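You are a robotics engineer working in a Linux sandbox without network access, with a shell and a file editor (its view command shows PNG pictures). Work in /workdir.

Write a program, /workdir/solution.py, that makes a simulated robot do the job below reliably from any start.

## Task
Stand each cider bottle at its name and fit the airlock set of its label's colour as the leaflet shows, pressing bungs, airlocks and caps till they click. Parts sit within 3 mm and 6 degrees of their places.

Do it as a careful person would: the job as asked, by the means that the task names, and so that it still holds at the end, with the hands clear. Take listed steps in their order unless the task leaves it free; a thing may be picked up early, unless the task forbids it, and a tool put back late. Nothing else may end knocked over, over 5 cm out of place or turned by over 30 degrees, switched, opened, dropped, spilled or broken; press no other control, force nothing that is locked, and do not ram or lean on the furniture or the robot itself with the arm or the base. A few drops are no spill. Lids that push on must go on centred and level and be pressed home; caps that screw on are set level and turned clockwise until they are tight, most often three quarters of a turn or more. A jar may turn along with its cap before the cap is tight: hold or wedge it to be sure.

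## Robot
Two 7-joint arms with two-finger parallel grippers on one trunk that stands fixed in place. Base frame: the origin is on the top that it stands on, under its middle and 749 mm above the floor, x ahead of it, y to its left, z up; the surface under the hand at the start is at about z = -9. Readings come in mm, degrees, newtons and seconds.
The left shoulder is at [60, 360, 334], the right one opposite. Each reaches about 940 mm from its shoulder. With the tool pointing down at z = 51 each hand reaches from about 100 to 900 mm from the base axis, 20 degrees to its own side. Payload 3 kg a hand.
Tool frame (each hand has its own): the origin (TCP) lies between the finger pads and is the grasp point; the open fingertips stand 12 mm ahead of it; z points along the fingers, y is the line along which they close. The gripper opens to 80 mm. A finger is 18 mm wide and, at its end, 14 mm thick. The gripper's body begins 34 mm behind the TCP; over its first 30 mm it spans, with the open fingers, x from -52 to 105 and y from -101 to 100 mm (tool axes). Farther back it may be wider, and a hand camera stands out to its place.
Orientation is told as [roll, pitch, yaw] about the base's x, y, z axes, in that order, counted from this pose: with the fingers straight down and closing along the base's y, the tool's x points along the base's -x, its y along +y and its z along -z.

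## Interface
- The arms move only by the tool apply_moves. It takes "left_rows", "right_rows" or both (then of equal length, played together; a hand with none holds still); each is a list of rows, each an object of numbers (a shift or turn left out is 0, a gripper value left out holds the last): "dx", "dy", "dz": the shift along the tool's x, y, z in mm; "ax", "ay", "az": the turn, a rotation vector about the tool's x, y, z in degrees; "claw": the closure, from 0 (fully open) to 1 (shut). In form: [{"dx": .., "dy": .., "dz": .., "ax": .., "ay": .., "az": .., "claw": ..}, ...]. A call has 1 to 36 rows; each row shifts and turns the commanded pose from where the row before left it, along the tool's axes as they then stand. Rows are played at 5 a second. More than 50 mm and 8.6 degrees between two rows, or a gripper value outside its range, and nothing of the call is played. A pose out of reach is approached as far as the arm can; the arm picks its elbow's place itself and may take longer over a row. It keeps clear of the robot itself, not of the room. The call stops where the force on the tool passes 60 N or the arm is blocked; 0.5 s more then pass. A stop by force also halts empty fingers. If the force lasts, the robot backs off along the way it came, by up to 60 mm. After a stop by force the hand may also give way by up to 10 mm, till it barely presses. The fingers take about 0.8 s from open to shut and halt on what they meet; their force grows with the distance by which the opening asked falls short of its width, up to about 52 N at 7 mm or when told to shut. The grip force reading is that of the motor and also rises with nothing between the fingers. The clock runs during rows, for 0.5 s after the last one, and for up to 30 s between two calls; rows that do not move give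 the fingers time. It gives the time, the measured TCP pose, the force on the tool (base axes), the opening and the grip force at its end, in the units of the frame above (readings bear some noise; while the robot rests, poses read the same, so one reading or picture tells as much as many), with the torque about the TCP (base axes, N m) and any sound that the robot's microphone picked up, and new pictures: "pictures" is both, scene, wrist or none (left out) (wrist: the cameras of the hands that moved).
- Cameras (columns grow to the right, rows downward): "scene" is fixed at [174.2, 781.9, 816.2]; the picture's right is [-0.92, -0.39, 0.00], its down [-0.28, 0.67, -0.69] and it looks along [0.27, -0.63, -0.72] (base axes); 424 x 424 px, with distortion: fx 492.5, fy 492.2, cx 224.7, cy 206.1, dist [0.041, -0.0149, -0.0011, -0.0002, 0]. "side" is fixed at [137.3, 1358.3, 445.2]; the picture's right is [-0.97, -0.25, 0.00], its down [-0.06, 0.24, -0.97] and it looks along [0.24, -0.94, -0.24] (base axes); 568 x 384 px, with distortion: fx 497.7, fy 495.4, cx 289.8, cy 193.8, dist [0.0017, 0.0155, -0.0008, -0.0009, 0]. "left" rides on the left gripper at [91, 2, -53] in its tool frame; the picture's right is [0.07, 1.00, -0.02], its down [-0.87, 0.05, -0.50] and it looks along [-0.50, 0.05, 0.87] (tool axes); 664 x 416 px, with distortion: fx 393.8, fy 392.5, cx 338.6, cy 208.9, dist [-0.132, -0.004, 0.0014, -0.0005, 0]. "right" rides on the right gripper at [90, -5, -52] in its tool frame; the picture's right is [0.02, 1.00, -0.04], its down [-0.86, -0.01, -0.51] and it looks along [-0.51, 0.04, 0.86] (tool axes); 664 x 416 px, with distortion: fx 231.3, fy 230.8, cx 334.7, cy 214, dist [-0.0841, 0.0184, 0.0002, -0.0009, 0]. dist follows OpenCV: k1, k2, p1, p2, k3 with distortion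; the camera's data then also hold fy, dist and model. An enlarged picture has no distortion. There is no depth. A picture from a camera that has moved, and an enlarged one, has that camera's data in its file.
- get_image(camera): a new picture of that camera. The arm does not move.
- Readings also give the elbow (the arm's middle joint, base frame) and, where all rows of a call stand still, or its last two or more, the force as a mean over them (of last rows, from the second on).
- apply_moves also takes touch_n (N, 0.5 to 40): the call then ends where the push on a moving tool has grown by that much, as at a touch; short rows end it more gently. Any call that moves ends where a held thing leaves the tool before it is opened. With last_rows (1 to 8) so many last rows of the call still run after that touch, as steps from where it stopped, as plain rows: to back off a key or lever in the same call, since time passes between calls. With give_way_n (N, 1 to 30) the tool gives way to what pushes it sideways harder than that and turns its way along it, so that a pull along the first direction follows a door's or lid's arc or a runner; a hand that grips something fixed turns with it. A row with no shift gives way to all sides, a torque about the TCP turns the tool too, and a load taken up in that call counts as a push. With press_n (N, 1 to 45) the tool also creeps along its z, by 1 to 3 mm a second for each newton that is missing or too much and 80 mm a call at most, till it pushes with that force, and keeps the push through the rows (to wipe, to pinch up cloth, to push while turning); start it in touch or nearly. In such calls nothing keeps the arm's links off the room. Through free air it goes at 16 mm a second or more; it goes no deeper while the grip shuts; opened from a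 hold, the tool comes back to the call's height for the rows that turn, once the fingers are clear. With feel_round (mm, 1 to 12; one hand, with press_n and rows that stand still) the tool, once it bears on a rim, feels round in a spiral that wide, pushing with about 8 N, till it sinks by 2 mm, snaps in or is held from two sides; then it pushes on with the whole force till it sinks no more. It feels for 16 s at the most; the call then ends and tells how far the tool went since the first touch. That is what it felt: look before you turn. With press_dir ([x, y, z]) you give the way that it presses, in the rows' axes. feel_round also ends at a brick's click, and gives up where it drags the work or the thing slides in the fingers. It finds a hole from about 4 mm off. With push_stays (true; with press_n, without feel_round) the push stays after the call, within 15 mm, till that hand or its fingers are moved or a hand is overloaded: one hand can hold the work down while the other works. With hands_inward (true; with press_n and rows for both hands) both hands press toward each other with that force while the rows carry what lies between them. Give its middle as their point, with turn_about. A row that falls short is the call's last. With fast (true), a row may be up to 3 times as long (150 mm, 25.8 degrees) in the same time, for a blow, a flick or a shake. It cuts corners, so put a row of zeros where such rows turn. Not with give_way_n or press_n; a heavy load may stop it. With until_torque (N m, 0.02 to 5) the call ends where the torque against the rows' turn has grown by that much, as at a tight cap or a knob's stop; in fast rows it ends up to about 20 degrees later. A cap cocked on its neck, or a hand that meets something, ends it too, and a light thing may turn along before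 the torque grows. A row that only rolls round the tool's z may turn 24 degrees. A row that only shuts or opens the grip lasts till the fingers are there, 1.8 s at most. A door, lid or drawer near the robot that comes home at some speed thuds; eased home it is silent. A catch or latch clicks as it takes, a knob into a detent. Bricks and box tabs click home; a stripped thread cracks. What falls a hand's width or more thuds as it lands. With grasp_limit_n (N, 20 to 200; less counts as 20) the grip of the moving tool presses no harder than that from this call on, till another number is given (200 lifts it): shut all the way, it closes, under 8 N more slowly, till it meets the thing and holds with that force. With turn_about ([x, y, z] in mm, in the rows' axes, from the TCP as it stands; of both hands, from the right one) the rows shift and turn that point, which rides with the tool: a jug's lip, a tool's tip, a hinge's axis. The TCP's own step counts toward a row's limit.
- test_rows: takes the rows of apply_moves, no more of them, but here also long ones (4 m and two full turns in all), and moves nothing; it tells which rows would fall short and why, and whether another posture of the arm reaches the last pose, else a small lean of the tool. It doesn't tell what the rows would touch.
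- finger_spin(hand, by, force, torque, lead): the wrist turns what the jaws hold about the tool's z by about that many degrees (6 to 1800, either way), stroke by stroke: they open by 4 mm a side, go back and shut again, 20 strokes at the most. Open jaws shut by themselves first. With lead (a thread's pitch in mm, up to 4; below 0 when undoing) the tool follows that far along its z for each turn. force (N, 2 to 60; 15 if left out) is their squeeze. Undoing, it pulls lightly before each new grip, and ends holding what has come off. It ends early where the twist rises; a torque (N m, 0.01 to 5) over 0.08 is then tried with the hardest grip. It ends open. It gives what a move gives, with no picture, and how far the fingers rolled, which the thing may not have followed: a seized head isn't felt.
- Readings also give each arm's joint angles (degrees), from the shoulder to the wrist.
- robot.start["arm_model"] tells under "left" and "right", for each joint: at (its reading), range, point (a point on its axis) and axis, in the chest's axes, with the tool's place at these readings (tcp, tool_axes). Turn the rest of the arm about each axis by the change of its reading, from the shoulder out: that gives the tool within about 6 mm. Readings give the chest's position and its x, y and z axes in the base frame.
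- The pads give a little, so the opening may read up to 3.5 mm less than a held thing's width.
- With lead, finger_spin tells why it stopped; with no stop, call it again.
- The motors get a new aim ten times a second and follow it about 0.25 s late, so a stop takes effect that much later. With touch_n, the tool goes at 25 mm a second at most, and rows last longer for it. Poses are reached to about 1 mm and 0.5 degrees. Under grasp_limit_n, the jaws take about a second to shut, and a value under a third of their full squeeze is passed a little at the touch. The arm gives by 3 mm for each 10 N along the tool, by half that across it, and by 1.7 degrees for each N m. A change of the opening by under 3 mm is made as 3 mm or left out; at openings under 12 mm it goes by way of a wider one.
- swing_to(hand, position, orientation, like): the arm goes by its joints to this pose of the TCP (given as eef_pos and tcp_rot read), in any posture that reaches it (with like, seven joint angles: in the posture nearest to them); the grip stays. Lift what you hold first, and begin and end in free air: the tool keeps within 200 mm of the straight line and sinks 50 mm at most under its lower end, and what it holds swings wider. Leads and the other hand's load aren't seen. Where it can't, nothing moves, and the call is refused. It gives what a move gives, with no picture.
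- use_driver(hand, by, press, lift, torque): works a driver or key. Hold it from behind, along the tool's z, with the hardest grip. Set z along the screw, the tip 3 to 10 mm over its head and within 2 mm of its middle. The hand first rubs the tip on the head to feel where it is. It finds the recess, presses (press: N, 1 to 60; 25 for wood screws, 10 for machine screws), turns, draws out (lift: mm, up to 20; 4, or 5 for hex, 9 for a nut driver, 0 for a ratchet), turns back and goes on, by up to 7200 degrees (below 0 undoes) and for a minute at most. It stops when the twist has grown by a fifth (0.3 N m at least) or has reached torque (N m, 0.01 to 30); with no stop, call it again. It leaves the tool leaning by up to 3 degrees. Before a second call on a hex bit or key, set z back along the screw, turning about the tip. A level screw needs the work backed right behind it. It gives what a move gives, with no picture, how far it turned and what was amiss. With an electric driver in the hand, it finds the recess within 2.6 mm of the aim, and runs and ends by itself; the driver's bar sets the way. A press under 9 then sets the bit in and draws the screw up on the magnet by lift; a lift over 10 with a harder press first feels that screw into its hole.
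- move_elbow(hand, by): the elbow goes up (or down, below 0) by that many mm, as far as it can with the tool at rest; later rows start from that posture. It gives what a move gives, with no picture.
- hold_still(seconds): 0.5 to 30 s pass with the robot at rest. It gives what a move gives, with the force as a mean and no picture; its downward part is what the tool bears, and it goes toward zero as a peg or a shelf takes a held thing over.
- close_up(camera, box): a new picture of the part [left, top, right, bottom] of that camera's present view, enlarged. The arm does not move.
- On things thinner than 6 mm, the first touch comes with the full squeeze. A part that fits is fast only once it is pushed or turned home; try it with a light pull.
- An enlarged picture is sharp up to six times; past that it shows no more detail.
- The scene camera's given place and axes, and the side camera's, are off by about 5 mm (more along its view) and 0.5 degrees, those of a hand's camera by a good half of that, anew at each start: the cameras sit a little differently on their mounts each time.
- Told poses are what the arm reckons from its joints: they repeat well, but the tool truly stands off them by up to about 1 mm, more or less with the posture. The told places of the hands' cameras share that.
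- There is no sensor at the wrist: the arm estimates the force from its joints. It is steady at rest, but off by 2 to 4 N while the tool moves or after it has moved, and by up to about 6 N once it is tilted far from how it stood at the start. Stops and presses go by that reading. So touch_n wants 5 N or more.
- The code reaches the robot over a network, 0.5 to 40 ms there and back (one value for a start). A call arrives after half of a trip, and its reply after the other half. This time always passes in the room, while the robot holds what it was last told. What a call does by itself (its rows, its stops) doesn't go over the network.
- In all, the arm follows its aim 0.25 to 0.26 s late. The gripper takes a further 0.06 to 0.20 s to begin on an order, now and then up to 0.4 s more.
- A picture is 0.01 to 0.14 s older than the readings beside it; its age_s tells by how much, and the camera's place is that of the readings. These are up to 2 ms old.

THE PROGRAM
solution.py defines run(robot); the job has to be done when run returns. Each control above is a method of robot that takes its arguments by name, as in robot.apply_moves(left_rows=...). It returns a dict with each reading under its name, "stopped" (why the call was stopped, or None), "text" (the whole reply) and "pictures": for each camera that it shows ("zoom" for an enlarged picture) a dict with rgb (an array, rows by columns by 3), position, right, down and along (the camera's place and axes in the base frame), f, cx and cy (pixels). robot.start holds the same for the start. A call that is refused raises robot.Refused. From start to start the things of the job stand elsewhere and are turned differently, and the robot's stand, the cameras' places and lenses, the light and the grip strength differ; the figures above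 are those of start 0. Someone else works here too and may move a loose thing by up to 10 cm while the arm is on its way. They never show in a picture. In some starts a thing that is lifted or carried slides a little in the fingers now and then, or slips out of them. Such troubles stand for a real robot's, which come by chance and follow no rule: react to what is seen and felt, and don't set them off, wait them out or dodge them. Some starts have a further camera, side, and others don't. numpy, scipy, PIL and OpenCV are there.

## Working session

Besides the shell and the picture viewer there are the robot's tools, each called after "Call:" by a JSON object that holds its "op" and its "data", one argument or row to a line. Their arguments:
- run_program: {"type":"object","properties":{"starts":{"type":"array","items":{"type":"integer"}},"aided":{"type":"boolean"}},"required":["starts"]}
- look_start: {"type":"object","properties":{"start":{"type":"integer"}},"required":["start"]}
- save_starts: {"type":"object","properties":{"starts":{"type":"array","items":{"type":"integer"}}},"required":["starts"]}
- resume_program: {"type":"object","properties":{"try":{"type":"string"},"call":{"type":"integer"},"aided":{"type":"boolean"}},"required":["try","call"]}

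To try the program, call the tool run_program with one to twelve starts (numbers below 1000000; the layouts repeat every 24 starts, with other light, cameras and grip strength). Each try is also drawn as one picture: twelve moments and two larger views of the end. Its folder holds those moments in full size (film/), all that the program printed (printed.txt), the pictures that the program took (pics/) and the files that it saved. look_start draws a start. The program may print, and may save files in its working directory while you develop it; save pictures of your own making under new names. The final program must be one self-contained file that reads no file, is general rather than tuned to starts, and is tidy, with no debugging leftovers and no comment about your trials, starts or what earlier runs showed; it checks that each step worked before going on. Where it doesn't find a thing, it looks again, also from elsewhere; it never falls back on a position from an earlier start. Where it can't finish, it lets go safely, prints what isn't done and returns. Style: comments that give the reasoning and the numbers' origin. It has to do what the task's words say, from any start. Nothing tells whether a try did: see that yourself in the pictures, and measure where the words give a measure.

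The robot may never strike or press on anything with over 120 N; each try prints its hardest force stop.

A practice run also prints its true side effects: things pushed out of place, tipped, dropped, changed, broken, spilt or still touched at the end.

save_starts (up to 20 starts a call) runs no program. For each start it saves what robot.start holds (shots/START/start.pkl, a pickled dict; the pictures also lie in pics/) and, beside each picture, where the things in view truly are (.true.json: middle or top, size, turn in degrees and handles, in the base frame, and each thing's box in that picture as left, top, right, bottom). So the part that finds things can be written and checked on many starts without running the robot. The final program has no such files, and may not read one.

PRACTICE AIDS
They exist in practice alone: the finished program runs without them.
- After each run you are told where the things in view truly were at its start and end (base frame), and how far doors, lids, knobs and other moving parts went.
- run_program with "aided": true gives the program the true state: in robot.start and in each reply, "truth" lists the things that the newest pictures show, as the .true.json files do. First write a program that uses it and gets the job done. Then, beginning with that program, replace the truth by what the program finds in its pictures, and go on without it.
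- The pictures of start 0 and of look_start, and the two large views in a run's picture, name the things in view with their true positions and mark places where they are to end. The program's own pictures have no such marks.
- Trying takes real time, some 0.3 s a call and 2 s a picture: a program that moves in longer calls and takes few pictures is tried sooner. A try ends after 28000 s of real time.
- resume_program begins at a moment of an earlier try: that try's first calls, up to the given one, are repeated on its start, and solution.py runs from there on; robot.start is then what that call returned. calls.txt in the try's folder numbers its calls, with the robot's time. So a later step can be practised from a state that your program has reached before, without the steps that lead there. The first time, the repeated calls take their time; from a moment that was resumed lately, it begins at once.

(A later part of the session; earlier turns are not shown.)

```bash
cd /workdir && ls . src dev tools runs | head -150 && wc -l src/*
```

```text
.:
data
dev
pics
runs
shots
solution.py
src
start0
tools
view

dev:
common.py
exp1.py
exp2.py
exp3.py
log.py
restore.py
snap.py
survey.py
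survey2.py
swingtest.py
tr.py

runs:
003_start0
004_start0
005_start5
006_start0
007_start0
008_start0
008_start1
008_start2
009_start0
009_start3
009_start5
009_start6
010_start0
011_start0
012_start0
012_start1
012_start2
012_start5
013_start0
013_start3
013_start9
014_start3
015_start3
016_start3
017_start3
018_start13
018_start3
018_start9
019_start9
020_start0
020_start1
020_start12
020_start19
020_start2
020_start23
020_start5
020_start6
020_start7
020_start9
021_start0
021_start19
021_start7
022_start0
022_start19

src:
00_head.py
10_geometry.py
20_arm.py
30_picture.py
35_things.py
40_fit.py
45_room.py
50_find.py
60_hand.py
65_survey.py
70_plan.py
80_job.py

tools:
base.py
build.py
dat.py
dry.py
lg.sh
ls_truth.py
m.py
mont.py
plot_layouts.py
recon.py
show.py
sm.py
sm.sh
sol.py
sub.py
tile.py
    13 src/00_head.py
   109 src/10_geometry.py
   158 src/20_arm.py
    97 src/30_picture.py
   196 src/35_things.py
   116 src/40_fit.py
   108 src/45_room.py
   149 src/50_find.py
   281 src/60_hand.py
   142 src/65_survey.py
   175 src/70_plan.py
   399 src/80_job.py
  1943 total
```

```bash
cd /workdir && cat src/00_head.py src/10_geometry.py src/20_arm.py src/30_picture.py
```

```text
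"""Stand three cider bottles in their caddy and fit their airlock sets.

Units are mm, degrees and newtons; places are in the base frame unless a name says otherwise.
"""
from contextlib import suppress
from dataclasses import dataclass, replace

import cv2
import numpy as np
from scipy import ndimage
from scipy.spatial.distance import cdist
from scipy.spatial.transform import Rotation


# ---------------------------------------------------------------------------------------------
# Geometry
# ---------------------------------------------------------------------------------------------

X, Y, UP = np.eye(3)
FINGERS_DOWN = np.diag([-1.0, 1.0, -1.0])  # the tool's axes at roll = pitch = yaw = 0


class Trouble(Exception):
    """A step did not work out; the caller may look again and repeat it."""


def unit(v):
    return v / np.maximum(np.linalg.norm(v, axis=-1, keepdims=True), 1e-12)


def turn(axis, degrees):
    """Rotation matrices about one unit axis, for a number or an array of angles."""
    a = np.radians(degrees)[..., None, None]
    cross = np.cross(np.eye(3), axis)
    return np.eye(3) + np.sin(a) * cross + (1 - np.cos(a)) * (cross @ cross)


def from_rotvec(degrees):
    return Rotation.from_rotvec(degrees, degrees=True).as_matrix()


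def to_rotvec(matrix):
    return Rotation.from_matrix(matrix).as_rotvec(degrees=True)


def apply(matrices, vectors):
    return (matrices @ np.asarray(vectors, float)[..., None])[..., 0]


def inverse(matrices):
    return np.swapaxes(matrices, -1, -2)


def angle_between(a, b):
    return np.degrees(np.arccos(np.clip(np.sum(unit(a) * unit(b), -1), -1, 1)))


def angle_about(axis, a, b):
    """The turn about the axis that takes a into the half plane of b."""
    return np.degrees(np.arctan2(np.cross(a, b) @ axis, np.sum(a * b, -1) - (a @ axis) * (b @ axis)))


def frame_along(axis):
    """Axes (as columns) whose z is the given one and whose y is level."""
    y = np.cross(UP, axis)
    y = unit(y) if np.linalg.norm(y) > 1e-6 else Y
    return np.column_stack([np.cross(y, axis), y, axis])


def level_grid(corners, step, z=0.0):
    xs, ys = (np.arange(low, high + step / 2, step) for low, high in np.transpose(corners))
    return np.stack(np.meshgrid(xs, ys, z, indexing="ij"), -1)[:, :, 0]


@dataclass
class Cylinder:
    foot: np.ndarray
    axis: np.ndarray
    radius: float
    length: float

    def bound(self):
        return self.foot + self.axis * self.length / 2, np.hypot(self.radius, self.length / 2)

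    def distance(self, points):
        d = points - self.foot
        h = d @ self.axis
        across = np.sqrt(np.maximum(np.sum(d * d, -1) - h * h, 0)) - self.radius
        along = np.abs(h - self.length / 2) - self.length / 2
        return np.hypot(np.maximum(across, 0), np.maximum(along, 0)) + np.minimum(np.maximum(across, along), 0)


@dataclass
class Box:
    middle: np.ndarray
    axes: np.ndarray
    half: np.ndarray

    def bound(self):
        return self.middle, np.linalg.norm(self.half)

    def distance(self, points):
        d = np.abs((points - self.middle) @ self.axes) - self.half
        return np.linalg.norm(np.maximum(d, 0), axis=-1) + np.minimum(d.max(-1), 0)


FAR = 40.0  # gaps wider than this are all equally good, which saves computing them


def gaps(solids, centres, radii):
    """For each sphere (centres: ... x n x 3), its distance from the nearest solid, up to FAR."""
    flat = centres.reshape(-1, 3)
    sizes = np.broadcast_to(radii, centres.shape[:-1]).ravel()
    out = np.full(len(flat), FAR)
    if solids:
        middles, reaches = map(np.array, zip(*(solid.bound() for solid in solids)))
        close = cdist(middles, flat) < reaches[:, None] + sizes + FAR
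        for solid, near in zip(solids, close):
            if near.any():
                out[near] = np.minimum(out[near], solid.distance(flat[near]) - sizes[near])
    return out.reshape(centres.shape[:-1])


# ---------------------------------------------------------------------------------------------
# The robot's body: kinematics, and spheres that cover it
# ---------------------------------------------------------------------------------------------

FINGERTIP = 12.0  # ahead of the TCP, from the robot's data
FULL_OPENING = 80.0

# Rows of x, y, z, radius in the tool's frame. The robot's data give only a box round the gripper,
# too coarse for work between bottles, so its outline was measured in pictures from the side.
HAND_BODY = np.array(
    [(x, y, -45, 11.5) for x in (-9, 9) for y in np.linspace(-91, 91, 13)]  # the slim lower edge
    + [(0, y, -72, 32) for y in np.linspace(-76, 76, 7)]
    + [(-41, y, z, 15) for y in (-12, 12) for z in (-54, -75)]  # the block opposite the camera
    + [(95, 0, -64, 24), (62, 0, -82, 16)]  # the camera and its stalk
    + [(0, 0, -135, 48), (0, 68, -115, 34), (68, 0, -115, 34)],  # the flange and its lug
    float)


def hand_spheres(opening):
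    """Centres and radii of the spheres that cover the hand at this opening; fingers come first."""
    finger = [(x, opening / 2 + y, z, r) for y, z, r, xs in (
        (3.5, 8.5, 3.5, (-5.5, 5.5)), (10.5, 8.5, 3.5, (-5.5, 5.5)), (7.5, 0, 7.5, (-2.5, 2.5)),
        (13, -13, 8, (-2.5, 2.5)), (17, -26, 10, (-2, 2))) for x in xs]
    rows = np.vstack([finger, np.array(finger) * (1, -1, 1, 1), HAND_BODY])
    return rows[:, :3], rows[:, 3]


FINGER_SPHERES = 20


def stand_solids():
    """The parts of the robot that never move: the mast, and both arms' plates and feet.

    The feet are given the 20 to 30 mm more that the robot's own guard keeps the hands from them.
    """
    solids = [Cylinder(np.array([0.0, 0, -20]), UP, 58, 100),
              Box(np.array([-15.0, 0, 95]), np.eye(3), np.array([98.0, 30, 22])),
              Cylinder(np.array([0.0, 0, 100]), unit(np.array([-0.23, 0, 1])), 26, 900)]
    for y in (-360.0, 360.0):
        solids += [Box(np.array([30, y, -10]), np.eye(3), np.array([130.0, 98, 11])),
                   Cylinder(np.array([60, y, 0]), UP, 92, 290),
                   Cylinder(np.array([-10, y, 0]), UP, 100, 150)]
    return solids


def two_turns(a, b, start, end, branch):
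    """Angles with turn(a, first) turn(b, second) start = end, for axes at right angles."""
    on_a, on_b = end @ a, start @ b
    rest = np.sum(start * start, -1) - on_a ** 2 - on_b ** 2
    side = branch * np.sqrt(np.where(rest >= 0, rest, np.nan))
    middle = on_a[:, None] * a + on_b[:, None] * b + side[:, None] * np.cross(a, b)
    return angle_about(a, middle, end), angle_about(b, start, middle)


class Arm:
    """One arm's kinematics, from robot.start["arm_model"]. Postures are rows of seven angles."""

    LIMIT_MARGIN = 7.0  # left to the arm's own choice of elbow during rows

    def __init__(self, model, chest):
        self.at = np.array(model["at"])
        self.low, self.high = np.array(model["range"]).T
        self.points = np.array(model["point"]) + chest
        self.axes = unit(np.array(model["axis"]))
        self.tcp = np.array(model["tcp"]) + chest
        self.tool = Rotation.from_matrix(np.array(model["tool_axes"]).T).as_matrix()
        p, a = self.points, self.axes
        shoulder, elbow, wrist = p[1], p[3], p[5]
        forearm = a[4] * ((elbow - wrist) @ a[4])
        bulge = a[5] * np.sign(a[0, 2])  # the forearm curves out to one side; the arms are mirror images
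        back = -self.tool[:, 2]
        # (joint that carries it, centre, radius); the links are 110 to 125 mm thick in pictures.
        spheres = [(0, shoulder + k * a[1], 64) for k in (-68, 0, 68)]
        spheres += [(1, shoulder + k * (p[2] - shoulder), 66) for k in (0.3, 0.55, 0.8)]
        spheres += [(2, elbow + k * a[3], 60) for k in (-55, 0, 55)]
        spheres += [(4, wrist + k * forearm, 62) for k in (0.8, 0.6)]
        spheres += [(4, wrist + k * forearm + side * bulge, r)
                    for k, side, r in ((0.45, 50, 50), (0.3, 82, 38), (0.16, 85, 40), (0, 78, 52))]
        spheres += [(5, wrist, 56)] + [(5, self.tcp + k * back, 50) for k in (180, 215, 245)]
        self.carriers, self.centres, self.radii = map(np.array, zip(*spheres))

    def links(self, postures):
        """Rotation and shift of each link from where it is in the model."""
        rotation, shift = np.eye(3), np.zeros(3)
        rotations, shifts = [], []
        for i in range(7):
            joint = turn(self.axes[i], postures[:, i] - self.at[i])
            shift = shift + apply(rotation, self.points[i] - joint @ self.points[i])
            rotation = rotation @ joint
            rotations.append(rotation)
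            shifts.append(shift)
        return np.stack(rotations, 1), np.stack(shifts, 1)

    def forward(self, postures):
        """The tool's places and axes, and the centres of the links' spheres."""
        rotations, shifts = self.links(postures)
        spheres = apply(rotations[:, self.carriers], self.centres) + shifts[:, self.carriers]
        return rotations[:, 6] @ self.tcp + shifts[:, 6], rotations[:, 6] @ self.tool, spheres

    def solve(self, places, axes, step=4.0):
        """All postures that reach the poses, with the last joint on a grid: (pose numbers, postures).

        With the last joint fixed, the wrist's place is known; its distance from the shoulder gives
        the elbow's angle, and the two joint groups at wrist and shoulder follow in closed form.
        """
        p, a = self.points, self.axes
        shoulder, wrist = p[1], p[5]
        grid = np.arange(self.low[6] + 12, self.high[6] - 11, step) - self.at[6]
        pose, t7 = np.repeat(np.arange(len(places)), len(grid)), np.tile(grid, len(places))
        r7 = (axes @ self.tool.T)[pose]
        r6 = r7 @ turn(a[6], -t7)
        to_shoulder = shoulder - (places[pose] + r7 @ (p[6] - self.tcp) + r6 @ (wrist - p[6]))
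        u, v = wrist - p[3], shoulder - p[3]
        cosine = (u @ u + v @ v - np.sum(to_shoulder ** 2, -1)) / (2 * np.sqrt((u @ u) * (v @ v)))
        folded = angle_about(a[3], u, v)
        t4 = folded - np.sign(folded) * np.degrees(np.arccos(np.clip(cosine, -1, 1)))
        # Past a cosine of -0.94 the arm is nearly stretched and rows would spin the elbow.
        keep = (cosine > -0.94) & (t4 + self.at[3] < self.high[3] - self.LIMIT_MARGIN)
        pose, t7, t4, r6, to_shoulder = pose[keep], t7[keep], t4[keep], r6[keep], to_shoulder[keep]
        r4 = turn(a[3], t4)
        found = []
        for wrist_branch in (1, -1):
            t5, t6 = two_turns(a[4], a[5], apply(inverse(r6), to_shoulder), inverse(r4) @ v - u, wrist_branch)
            r3 = r6 @ inverse(r4 @ turn(a[4], t5) @ turn(a[5], t6))
            for branch in (1, -1):
                t1, t2 = two_turns(a[0], a[1], np.tile(a[2], (len(r3), 1)), r3 @ a[2], branch)
                t3 = angle_about(a[2], a[1], inverse(turn(a[0], t1) @ turn(a[1], t2)) @ r3 @ a[1])
                found.append(np.column_stack([t1, t2, t3, t4, t5, t6, t7]))
        middle = (self.low + self.high) / 2
        postures = (np.vstack(found) + self.at - middle + 180) % 360 - 180 + middle
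        keep = self.allowed(postures, self.LIMIT_MARGIN)
        keep &= (np.abs(postures[:, [0, 2, 4]]) < (150, 110, 125)).all(1)  # one family: elbow above
        return np.tile(pose, 4)[keep], postures[keep]

    def allowed(self, postures, margin):
        # Beyond 135 degrees in the sixth joint the hand folds against the forearm.
        return ((postures > self.low + margin) & (postures < self.high - margin)).all(-1) & (postures[..., 5] < 135)

    def awkwardness(self, postures):
        """Near zero for an upright elbow with every joint well inside its range."""
        room = np.minimum(postures - self.low, self.high - postures)
        twist = (postures[:, 2] / 70) ** 2 + (postures[:, 4] / 80) ** 2 + (postures[:, 0] / 150) ** 2
        return 6 * np.exp(-room / 9).sum(1) + twist + 2 * np.exp((45 - postures[:, 3]) / 10)

    def follow(self, postures, places, axes, rounds=3):
        """The postures nearest to the given ones that reach nearby poses, as rows would find them."""
        for _ in range(rounds):
            rotations, shifts = self.links(postures)
            tcp, tool = rotations[:, 6] @ self.tcp + shifts[:, 6], rotations[:, 6] @ self.tool
            joint_axes = apply(rotations, self.axes)
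            levers = tcp[:, None] - apply(rotations, self.points) - shifts
            jacobian = inverse(np.concatenate([np.cross(joint_axes, levers) / 300, joint_axes], -1))
            error = np.hstack([(places - tcp) / 300, np.radians(to_rotvec(axes @ inverse(tool)))])
            weights = np.linalg.solve(jacobian @ inverse(jacobian) + 1e-4 * np.eye(6), error[..., None])
            postures = postures + np.degrees(inverse(jacobian) @ weights)[..., 0].clip(-25, 25)
        return postures


# ---------------------------------------------------------------------------------------------
# Pictures
# ---------------------------------------------------------------------------------------------

def without_cast(rgb):
    """The picture with its commonest nearly grey colour, as a rule the table's, made truly grey."""
    pixels = rgb[::4, ::4].reshape(-1, 3)
    pixels = np.log(pixels[(pixels.min(1) > 40) & (pixels.max(1) < 250)].astype(float))
    chroma, cast = pixels - pixels.mean(1, keepdims=True), np.zeros(3)
    for window in (0.1, 0.08, 0.06, 0.04, 0.04):  # casts reach 0.15; the light wood lies 0.3 from grey
        weights = np.exp(-np.sum((chroma - cast) ** 2, 1) / (2 * window ** 2))
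        cast = cast + weights @ (chroma - cast) / (weights.sum() + 20)
    return (rgb * np.exp(cast.max() - cast)).round().clip(0, 255).astype(np.uint8)


@dataclass
class Picture:
    rgb: np.ndarray
    position: np.ndarray
    axes: np.ndarray  # columns: right, down, along
    focal: np.ndarray
    centre: np.ndarray
    dist: np.ndarray
    hidden: np.ndarray = None  # pixels that show the robot itself

    @staticmethod
    def of(data):
        axes = Rotation.from_matrix(np.column_stack([data["right"], data["down"], data["along"]])).as_matrix()
        return Picture(without_cast(data["rgb"]), np.array(data["position"], float), axes,
                       np.array([data["f"], data.get("fy", data["f"])]), np.array([data["cx"], data["cy"]]),
                       np.array(data.get("dist", np.zeros(5)), float))

    @property
    def size(self):
        return np.array(self.rgb.shape[1::-1])

    def corrected(self, error):
        """The same picture with the camera shifted and turned, in its own axes, by six numbers."""
        return replace(self, position=self.position + self.axes @ error[:3], axes=self.axes @ from_rotvec(error[3:]))

    def carried(self, place, axes):
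        """The same camera, so far told in a frame that has this place and these axes."""
        return replace(self, position=place + axes @ self.position, axes=axes @ self.axes)

    def depth(self, points):
        return (points - self.position) @ self.axes[:, 2]

    def project(self, points):
        local = (points - self.position) @ self.axes
        x, y = np.moveaxis(local[..., :2] / np.maximum(local[..., 2:], 1e-3), -1, 0)
        k1, k2, p1, p2, k3 = self.dist
        # The lens's polynomial folds back outside the picture, so it is held at its corner's value.
        r2 = np.minimum(x * x + y * y, 1.3 * np.sum((self.size / 2 / self.focal) ** 2))
        gain = 1 + r2 * (k1 + r2 * (k2 + r2 * k3)) + np.clip(2 * p1 * y + 2 * p2 * x, -0.02, 0.02)
        return np.stack([x * gain + p2 * r2, y * gain + p1 * r2], -1) * self.focal + self.centre

    def rays(self, pixels):
        flat = ((np.asarray(pixels, float) - self.centre) / self.focal).reshape(-1, 1, 2)
        ideal = cv2.undistortPointsIter(flat, np.eye(3), self.dist, None, None, (cv2.TERM_CRITERIA_COUNT, 20, 0))
        rays = np.column_stack([ideal[:, 0], np.ones(len(flat))]) @ self.axes.T
        return unit(rays).reshape(np.shape(pixels)[:-1] + (3,))

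    def at_height(self, pixels, z):
        rays = self.rays(pixels)
        return self.position + rays * (z - self.position[2]) / np.minimum(rays[..., 2:], -1e-3)

    def shows(self, pixels, border=2):
        inside = ((pixels >= border) & (pixels <= self.size - 1 - border)).all(-1)
        if self.hidden is not None:
            columns, rows = np.moveaxis(np.clip(pixels, 0, self.size - 1).round().astype(int), -1, 0)
            inside &= ~self.hidden[rows, columns]
        return inside

    def cover(self, centres, radii):
        """The pixels that show any of these spheres (worked out on every fourth, for speed)."""
        columns, rows = np.meshgrid(np.arange(1.5, self.size[0], 4), np.arange(1.5, self.size[1], 4))
        to = centres - self.position
        ahead = self.rays(np.stack([columns, rows], -1)) @ to.T
        hit = (ahead > 0) & (np.sum(to * to, -1) - ahead ** 2 < radii ** 2) & (np.sum(to * to, -1) > (radii + 8) ** 2)
        return cv2.resize(hit.any(-1).astype(np.float32), tuple(map(int, self.size))) > 0.2

    def without(self, parts):
        """The same picture with these parts masked, so that their edges are not taken for another thing's."""
        hidden = self.hidden.astype(np.uint8)
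        for part in parts:
            points, normals = part.outline(self.position)
            pixels = self.project(points + 1.5 * normals).clip(-5000, 5000)
            if self.depth(part.middle) > 0:
                cv2.fillConvexPoly(hidden, cv2.convexHull(pixels.astype(np.int32)), 1)
        return replace(self, hidden=hidden > 0)


def sample(image, pixels):
    """Values of an image at a two-dimensional array of pixel places."""
    return cv2.remap(image, pixels.astype(np.float32), None, cv2.INTER_LINEAR, borderMode=cv2.BORDER_REPLICATE)
```

```bash
cd /workdir && cat src/35_things.py src/40_fit.py
```

```text
# ---------------------------------------------------------------------------------------------
# The things of the job
# ---------------------------------------------------------------------------------------------

# Sizes were measured in enlarged pictures and are those that go with a caddy 300 mm long. The whole
# kit is larger or smaller by one factor, which is found from the caddy.
# Outlines of the turned parts: (radius, height) from the foot's rim to the top's rim.
PROFILES = {
    "bottle": np.array([(27, 0), (30.5, 5), (30.9, 34), (30.9, 82), (30.5, 92), (29, 102), (25, 110), (16, 123),
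                        (14.6, 129), (14.6, 143), (15.8, 144.5), (15.8, 149), (15, 150)]),
    "bung": np.array([(8.5, 0), (10.1, 9), (10.1, 13.99), (14, 14), (14, 25), (13, 26)]),
    "airlock": np.array([(3.3, 0), (4.4, 5), (4.4, 21.29), (12.9, 21.3), (16.5, 24.7), (16.5, 45.6), (16.5, 83.3)]),
    "bell": np.array([(10.5, 0), (11.4, 1), (11.4, 33), (10.4, 34)]),
    "cap": np.array([(19.8, 0), (19.8, 11), (18.8, 12)]),
}
PAINTED = {"bottle": 102, "airlock": 45.6}  # clear above this height
LABEL = (38, 84.5)  # the heights of its edges
BORDERS = {"bottle": LABEL, "airlock": (PAINTED["airlock"],)}  # heights at which the colour changes
SUNK = {"bottle": 24, "bung": 14, "airlock": 21.3, "bell": 49.5, "cap": 9}  # its foot under its support's top
COVERED = {**SUNK, "bell": 12, "cap": 0}  # how much of it cannot be seen then


@dataclass(eq=False)
class Part:
    kind: str
    colour: str
    foot: np.ndarray  # the middle of its lower end
    axis: np.ndarray
    scale: float
    state: str = "missing"  # or loose, held, fitted
    home: bool = False  # it has clicked, or has been seen at its seat
    setbacks: int = 0
    squash: tuple = (0.0, 0.0, 0.0)  # in a grip: along the jaws, by the share of its width that it has lost

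    def __str__(self):
        return f"{self.colour} {self.kind}"

    @property
    def paint(self):
        return "cider" if self.kind == "bottle" else self.colour

    @property
    def length(self):
        return PROFILES[self.kind][-1, 1] * self.scale

    @property
    def radius(self):
        return PROFILES[self.kind][:, 0].max() * self.scale

    @property
    def middle(self):
        return self.foot + self.axis * self.length / 2

    @property
    def top(self):
        return self.foot + self.axis * self.length

    @property
    def lying(self):
        return abs(self.axis[2]) < 0.7

    @property
    def flipped(self):
        return replace(self, foot=self.top, axis=-self.axis)

    def radius_at(self, height):
        radii, heights = PROFILES[self.kind].T * self.scale
        return np.interp(height, heights, radii, left=0, right=0)

    def carried(self, place, axes):
        """The same part, so far told in a frame that has this place and these axes."""
        return replace(self, foot=place + axes @ self.foot, axis=axes @ self.axis, squash=axes @ self.squash)

    def seen_from(self, place, axes):
        return self.carried(-axes.T @ place, axes.T)

    def solids(self):
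        """A stack of cylinders that holds the part."""
        radii, heights = PROFILES[self.kind].T * self.scale
        steps = (0, *{"bottle": (6, 7), "bung": (2,), "airlock": (2,)}.get(self.kind, ()), len(radii) - 1)
        return [Cylinder(self.foot + self.axis * heights[a], self.axis, radii[a:b + 1].max(), heights[b] - heights[a])
                for a, b in zip(steps, steps[1:])]

    def spheres(self):
        """Small spheres just under the part's surface."""
        heights = np.linspace(2, self.length - 2, int(self.length / 18) + 2)
        ring = turn(self.axis, np.arange(0, 360, 60)) @ frame_along(self.axis)[:, 0]
        centres = self.foot + heights[:, None, None] * self.axis + (self.radius_at(heights) - 2)[:, None, None] * ring
        return centres.reshape(-1, 3), np.full(centres.size // 3, 3.0)

    def surroundings(self, margin):
        """Corners of a box round the part, to aim a close-up by."""
        signs = np.array([(x, y, z) for x in (-1, 1) for y in (-1, 1) for z in (-1, 1)])
        half = np.array([self.radius, self.radius, self.length / 2]) + margin
        return self.middle + (signs * half) @ frame_along(self.axis).T

    def take_along(self, other, points):
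        """Where points of this part get to when it is moved to the other one's place."""
        rotation = Rotation.from_rotvec(np.cross(self.axis, other.axis)).as_matrix()
        return other.foot + (points - self.foot) @ rotation.T * other.scale / self.scale

    def outline(self, eye, painted=False):
        """Points on the part's silhouette as seen from the eye, and its outward normals there."""
        profile = PROFILES[self.kind]
        profile = (profile[profile[:, 1] <= PAINTED.get(self.kind, np.inf)] if painted else profile) * self.scale
        frame = frame_along(self.axis)
        eye = (eye - self.foot) @ frame
        spacing = self.radius / 10
        sides = np.diff(np.vstack([(0, 0), profile, (0, profile[-1, 1])]), axis=0)
        normals = unit(sides[:, ::-1] * (1, -1))

        def revolve(radial, height, angle):
            return np.column_stack(np.broadcast_arrays(radial * np.cos(angle), radial * np.sin(angle), height))

        points, tangents, outward = [], [], []
        for i, (radius, height) in enumerate(profile):
            # A rim is on the silhouette where just one of its two faces looks at the eye.
            angle = np.linspace(0, 2 * np.pi, int(2 * np.pi * radius / spacing) + 1, endpoint=False)
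            rim, below, above = (revolve(*v, angle) for v in ((radius, height), normals[i], normals[i + 1]))
            on = (np.sum(below * (eye - rim), -1) > 0) != (np.sum(above * (eye - rim), -1) > 0)
            on &= sides[i, 0] * sides[i + 1, 1] > sides[i, 1] * sides[i + 1, 0]
            points += [rim[on]]
            tangents += [revolve(1, 0, angle[on] + np.pi / 2)]
            outward += [(below + above)[on]]
            # A cone is on it along the two lines where the view grazes it.
            across, up = normals[i + 1]
            cosine = (across * radius + up * (height - eye[2])) / max(across * np.hypot(*eye[:2]), 1e-9)
            count = int(np.linalg.norm(sides[i + 1]) / spacing)
            if abs(cosine) < 1 and count:
                line = profile[i] + (np.arange(count)[:, None] + 0.5) / count * sides[i + 1]
                for angle in np.arctan2(eye[1], eye[0]) + np.array([-1, 1]) * np.arccos(cosine):
                    points += [revolve(*line.T, angle)]
                    tangents += [revolve(*sides[i + 1], np.full(count, angle))]
                    outward += [revolve(across, up, np.full(count, angle))]
        points, tangents, outward = map(np.vstack, (points, tangents, outward))
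        sight = unit(eye - points)
        normals = unit(np.cross(tangents, sight))
        normals *= np.sign(np.sum(normals * outward, -1))[:, None]
        # Keep those whose line of sight, moved out a little, misses the rest of the part.
        ray = (points + 0.5 * normals)[:, None] + np.linspace(-3, 3, 61)[:, None] * self.radius * sight[:, None]
        free = (np.hypot(ray[..., 0], ray[..., 1]) >= np.interp(ray[..., 2], *profile.T[::-1], left=0, right=0)).all(1)
        free &= (self.state != "fitted") | (points[:, 2] > COVERED[self.kind] * self.scale - 0.5)
        points, normals = points[free], normals[free]
        for height in () if painted else BORDERS.get(self.kind, ()):
            angle = np.radians(np.arange(0, 360, 6))
            border = revolve(self.radius, height * self.scale, angle)
            facing = np.sum(revolve(1, 0, angle) * (eye - border), -1) > 0
            points = np.vstack([points, border[facing]])
            normals = np.vstack([normals, unit(np.cross(revolve(1, 0, angle + np.pi / 2), eye - border))[facing]])
        points = points @ frame.T
        return self.foot + points - np.outer(points @ self.squash, unit(self.squash)), normals @ frame.T


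CADDY_SIZE = np.array([300.0, 100.0, 32.0])
RACK_SIZE = np.array([200.0, 60.0, 30.0])  # the wooden holder that airlocks may stand in
WELL_PITCH, WELL_RADIUS, RACK_PITCH = 100.0, 32.3, 66.0


@dataclass(eq=False)
class Block:
    """The caddy or the airlocks' rack."""
    size: np.ndarray
    top: np.ndarray  # the middle of its upper face
    yaw: float
    scale: float

    @property
    def axes(self):
        return turn(UP, self.yaw)

    def at(self, local):
        return self.top + np.asarray(local, float) @ self.axes.T * self.scale

    def solids(self):
        return [Box(self.at((0, 0, -self.size[2] / 2)), self.axes, self.size * self.scale / 2)]

    def take_along(self, other, points):
        return other.at((points - self.top) @ self.axes / self.scale)

    def outline(self, eye):
        """Points and normals on the upper face's edges that stand against the table, and on the wells' rims."""
        points, normals = [np.zeros((0, 3))], [np.zeros((0, 3))]
        for normal in (X, -X, Y, -Y):
            middle, along = normal * self.size / 2, np.cross(UP, normal) * self.size / 2
            if (eye - self.at(middle)) @ self.axes @ normal < 0:
                line = middle + np.linspace(-0.92, 0.92, int(np.linalg.norm(along) / 2))[:, None] * along
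                points += [line]
                normals += [np.tile(normal, (len(line), 1))]
        if self.size is CADDY_SIZE:
            ring = turn(UP, np.arange(0, 360, 8)) @ X
            points += [well * WELL_PITCH * X + WELL_RADIUS * ring for well in (-1, 0, 1)]
            normals += [ring] * 3
        points, normals = self.at(np.vstack(points)), np.vstack(normals) @ self.axes.T
        return points, unit(np.cross(np.cross(UP, normals), eye - points))


# ---------------------------------------------------------------------------------------------
# Measuring: fitting outlines to the edges in pictures
# ---------------------------------------------------------------------------------------------

# Brightness counts for less than colour, since shadows and the table's grain change only the former.
EDGE_CHANNELS = np.array([(0.25, 0.25, 0.25), (1, -1, 0), (0.5, 0.5, -1)], np.float32)


def find_edges(picture, points, normals, reach):
    """Look up to reach mm across an outline for the picture's edge.

    Gives the outline's points that are in view, the edges' pixels, the outline's normals in the
    picture (scaled to mm per pixel) and how distinct each edge is, from 0 to 1.
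    """
    pixels = picture.project(points)
    ahead = picture.project(points + 0.1 * np.cross(normals, unit(points - picture.position))) - pixels
    across = unit(ahead[:, ::-1] * (1, -1))
    density = np.abs(np.sum((picture.project(points + 0.1 * normals) - pixels) * across, -1)) / 0.1
    span = np.maximum(reach * density, 2.5)[:, None]
    seen = picture.shows(pixels + span * across) & picture.shows(pixels - span * across) & (picture.depth(points) > 20)
    points, pixels, across, density, span = points[seen], pixels[seen], across[seen], density[seen], span[seen]
    if not seen.any():
        return points, pixels, across, density
    steps = np.linspace(-1.15, 1.15, 47)
    lines = pixels[:, None] + (span * steps)[..., None] * across[:, None]
    aside = (across[:, ::-1] * (1, -1) * np.maximum(0.2 * density, 0.7)[:, None])[:, None]
    values = np.mean([sample(picture.rgb, lines + k * aside) for k in (-2, -1, 0, 1, 2)], 0) @ EDGE_CHANNELS.T
    blur = max(0.7 / (0.05 * np.median(span)), 1.0)  # 0.7 pixels, in steps along the line
    slope = np.linalg.norm(ndimage.gaussian_filter1d(values, blur, axis=1, order=1, mode="nearest"), axis=-1) * blur
    peak = (slope[:, 1:-1] >= slope[:, :-2]) & (slope[:, 1:-1] >= slope[:, 2:])
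    best = 1 + np.argmax(peak * np.sqrt(slope[:, 1:-1]) * np.exp(-0.6 * steps[1:-1] ** 2), 1)
    before, at, after = (slope[np.arange(len(best)), best + k] for k in (-1, 0, 1))
    offset = steps[best] + 0.05 * np.clip((after - before) / np.maximum(4 * at - 2 * before - 2 * after, 1e-6), -1, 1)
    distinct = peak.any(1) * at ** 2 / (at ** 2 + 3.0 ** 2)  # grain alone gives slopes of about 1
    return points, pixels + offset[:, None] * span * across, across / density[:, None], distinct


def fit_edges(scene, spread, reaches, start=None):
    """Find the numbers for which outlines lie on the pictures' edges.

    scene(numbers) gives pairs of picture and thing; spread is how far from zero each number is
    expected to be. Gives the numbers and the share of the visible outlines that lies on edges.
    """
    spread = np.asarray(spread, float)
    numbers = np.zeros(len(spread)) if start is None else np.array(start, float)
    agreement = 0.0
    for reach in reaches:
        pairs = scene(numbers)
        edges = [find_edges(picture, *thing.outline(picture.position), reach) for picture, thing in pairs]

        def misses(values):
            return np.concatenate([np.sum((picture.project(old.take_along(new, points)) - pixels) * normals, -1)
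                                   for (_, old), (picture, new), (points, pixels, normals, _)
                                   in zip(pairs, scene(values), edges)])

        miss = misses(numbers)
        if len(miss) < 12:
            return numbers, 0.0
        jacobian = np.column_stack([(misses(numbers + 0.01 * step) - miss) / 0.01 for step in np.diag(spread)])
        distinct = np.concatenate([edge[3] for edge in edges])
        pixel = np.concatenate([np.linalg.norm(edge[2], axis=1) for edge in edges])
        tolerance = np.maximum(reach / 4, 0.5 * pixel)
        change = np.zeros(len(spread))
        for widening in (3, 2, 1.4, 1, 1):  # edges that belong to something else drop out step by step
            left = miss + jacobian @ change
            weight = distinct / (1 + (left / (widening * tolerance)) ** 2) ** 2 / (0.2 ** 2 + pixel ** 2)
            change = -np.linalg.solve(jacobian.T @ (weight[:, None] * jacobian) + np.eye(len(spread)),
                                      jacobian.T @ (weight * miss) + numbers / spread)
        numbers = numbers + change * spread
        agreement = np.mean((np.abs(miss + jacobian @ change) < np.maximum(0.3, pixel)) & (distinct > 0.2))
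    return numbers, agreement


def calibrate(caddy, views):
    """Fit the caddy's place and size and both cameras' errors to views of it: (hand number, picture).

    The spreads are the stated errors of a hand's camera; each view may also be off by the
    few tenths of a millimetre by which the told pose changes with the posture.
    """
    def scene(numbers):
        block = replace(caddy, top=caddy.top + numbers[:3], yaw=caddy.yaw + numbers[3], scale=caddy.scale + numbers[4])
        cameras, shifts = numbers[5:17].reshape(2, 6), numbers[17:].reshape(-1, 3)
        return [(picture.corrected(cameras[hand]).carried(shift, np.eye(3)), block)
                for (hand, picture), shift in zip(views, shifts)]

    spread = [20, 20, 10, 5, 0.05] + 2 * [3, 3, 4, 0.3, 0.3, 0.3] + 3 * len(views) * [0.15]
    numbers, agreement = fit_edges(scene, spread, (12, 8, 5, 3, 2, 1.5))
    return scene(numbers)[0][1], numbers[5:17].reshape(2, 6), agreement


def fit_block(block, pictures, reaches):
    """The block moved on the table to where the pictures show it, and how well they agree."""
    def scene(numbers):
        return [(picture, replace(block, top=block.top + numbers[:3], yaw=block.yaw + numbers[3]))
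                for picture in pictures]

    numbers, agreement = fit_edges(scene, [reaches[0], reaches[0], 0.5, reaches[0] / 2], reaches)
    return scene(numbers)[0][1], agreement


def fit_part(part, pictures, shifts, turns):
    """The part moved to where the pictures show it, and how well they agree.

    shifts and turns (about its middle) are the ways in which it can be off, each as long as is likely.
    """
    def scene(numbers):
        shift, rotation = numbers[:len(shifts)] @ shifts, from_rotvec(numbers[len(shifts):-1] @ turns)
        grown = replace(part, scale=part.scale * (1 + 0.01 * numbers[-1]))
        moved = grown.carried(part.middle + shift - rotation @ grown.middle, rotation)
        return [(picture, moved) for picture in pictures]

    # The size is left free by 1 %, or else blurred edges would be taken for a change of distance.
    numbers, agreement = fit_edges(scene, np.ones(len(shifts) + len(turns) + 1), (5, 3.5, 2.5, 1.5, 1))
    return scene(np.append(numbers[:-1], 0))[0][1], agreement
```

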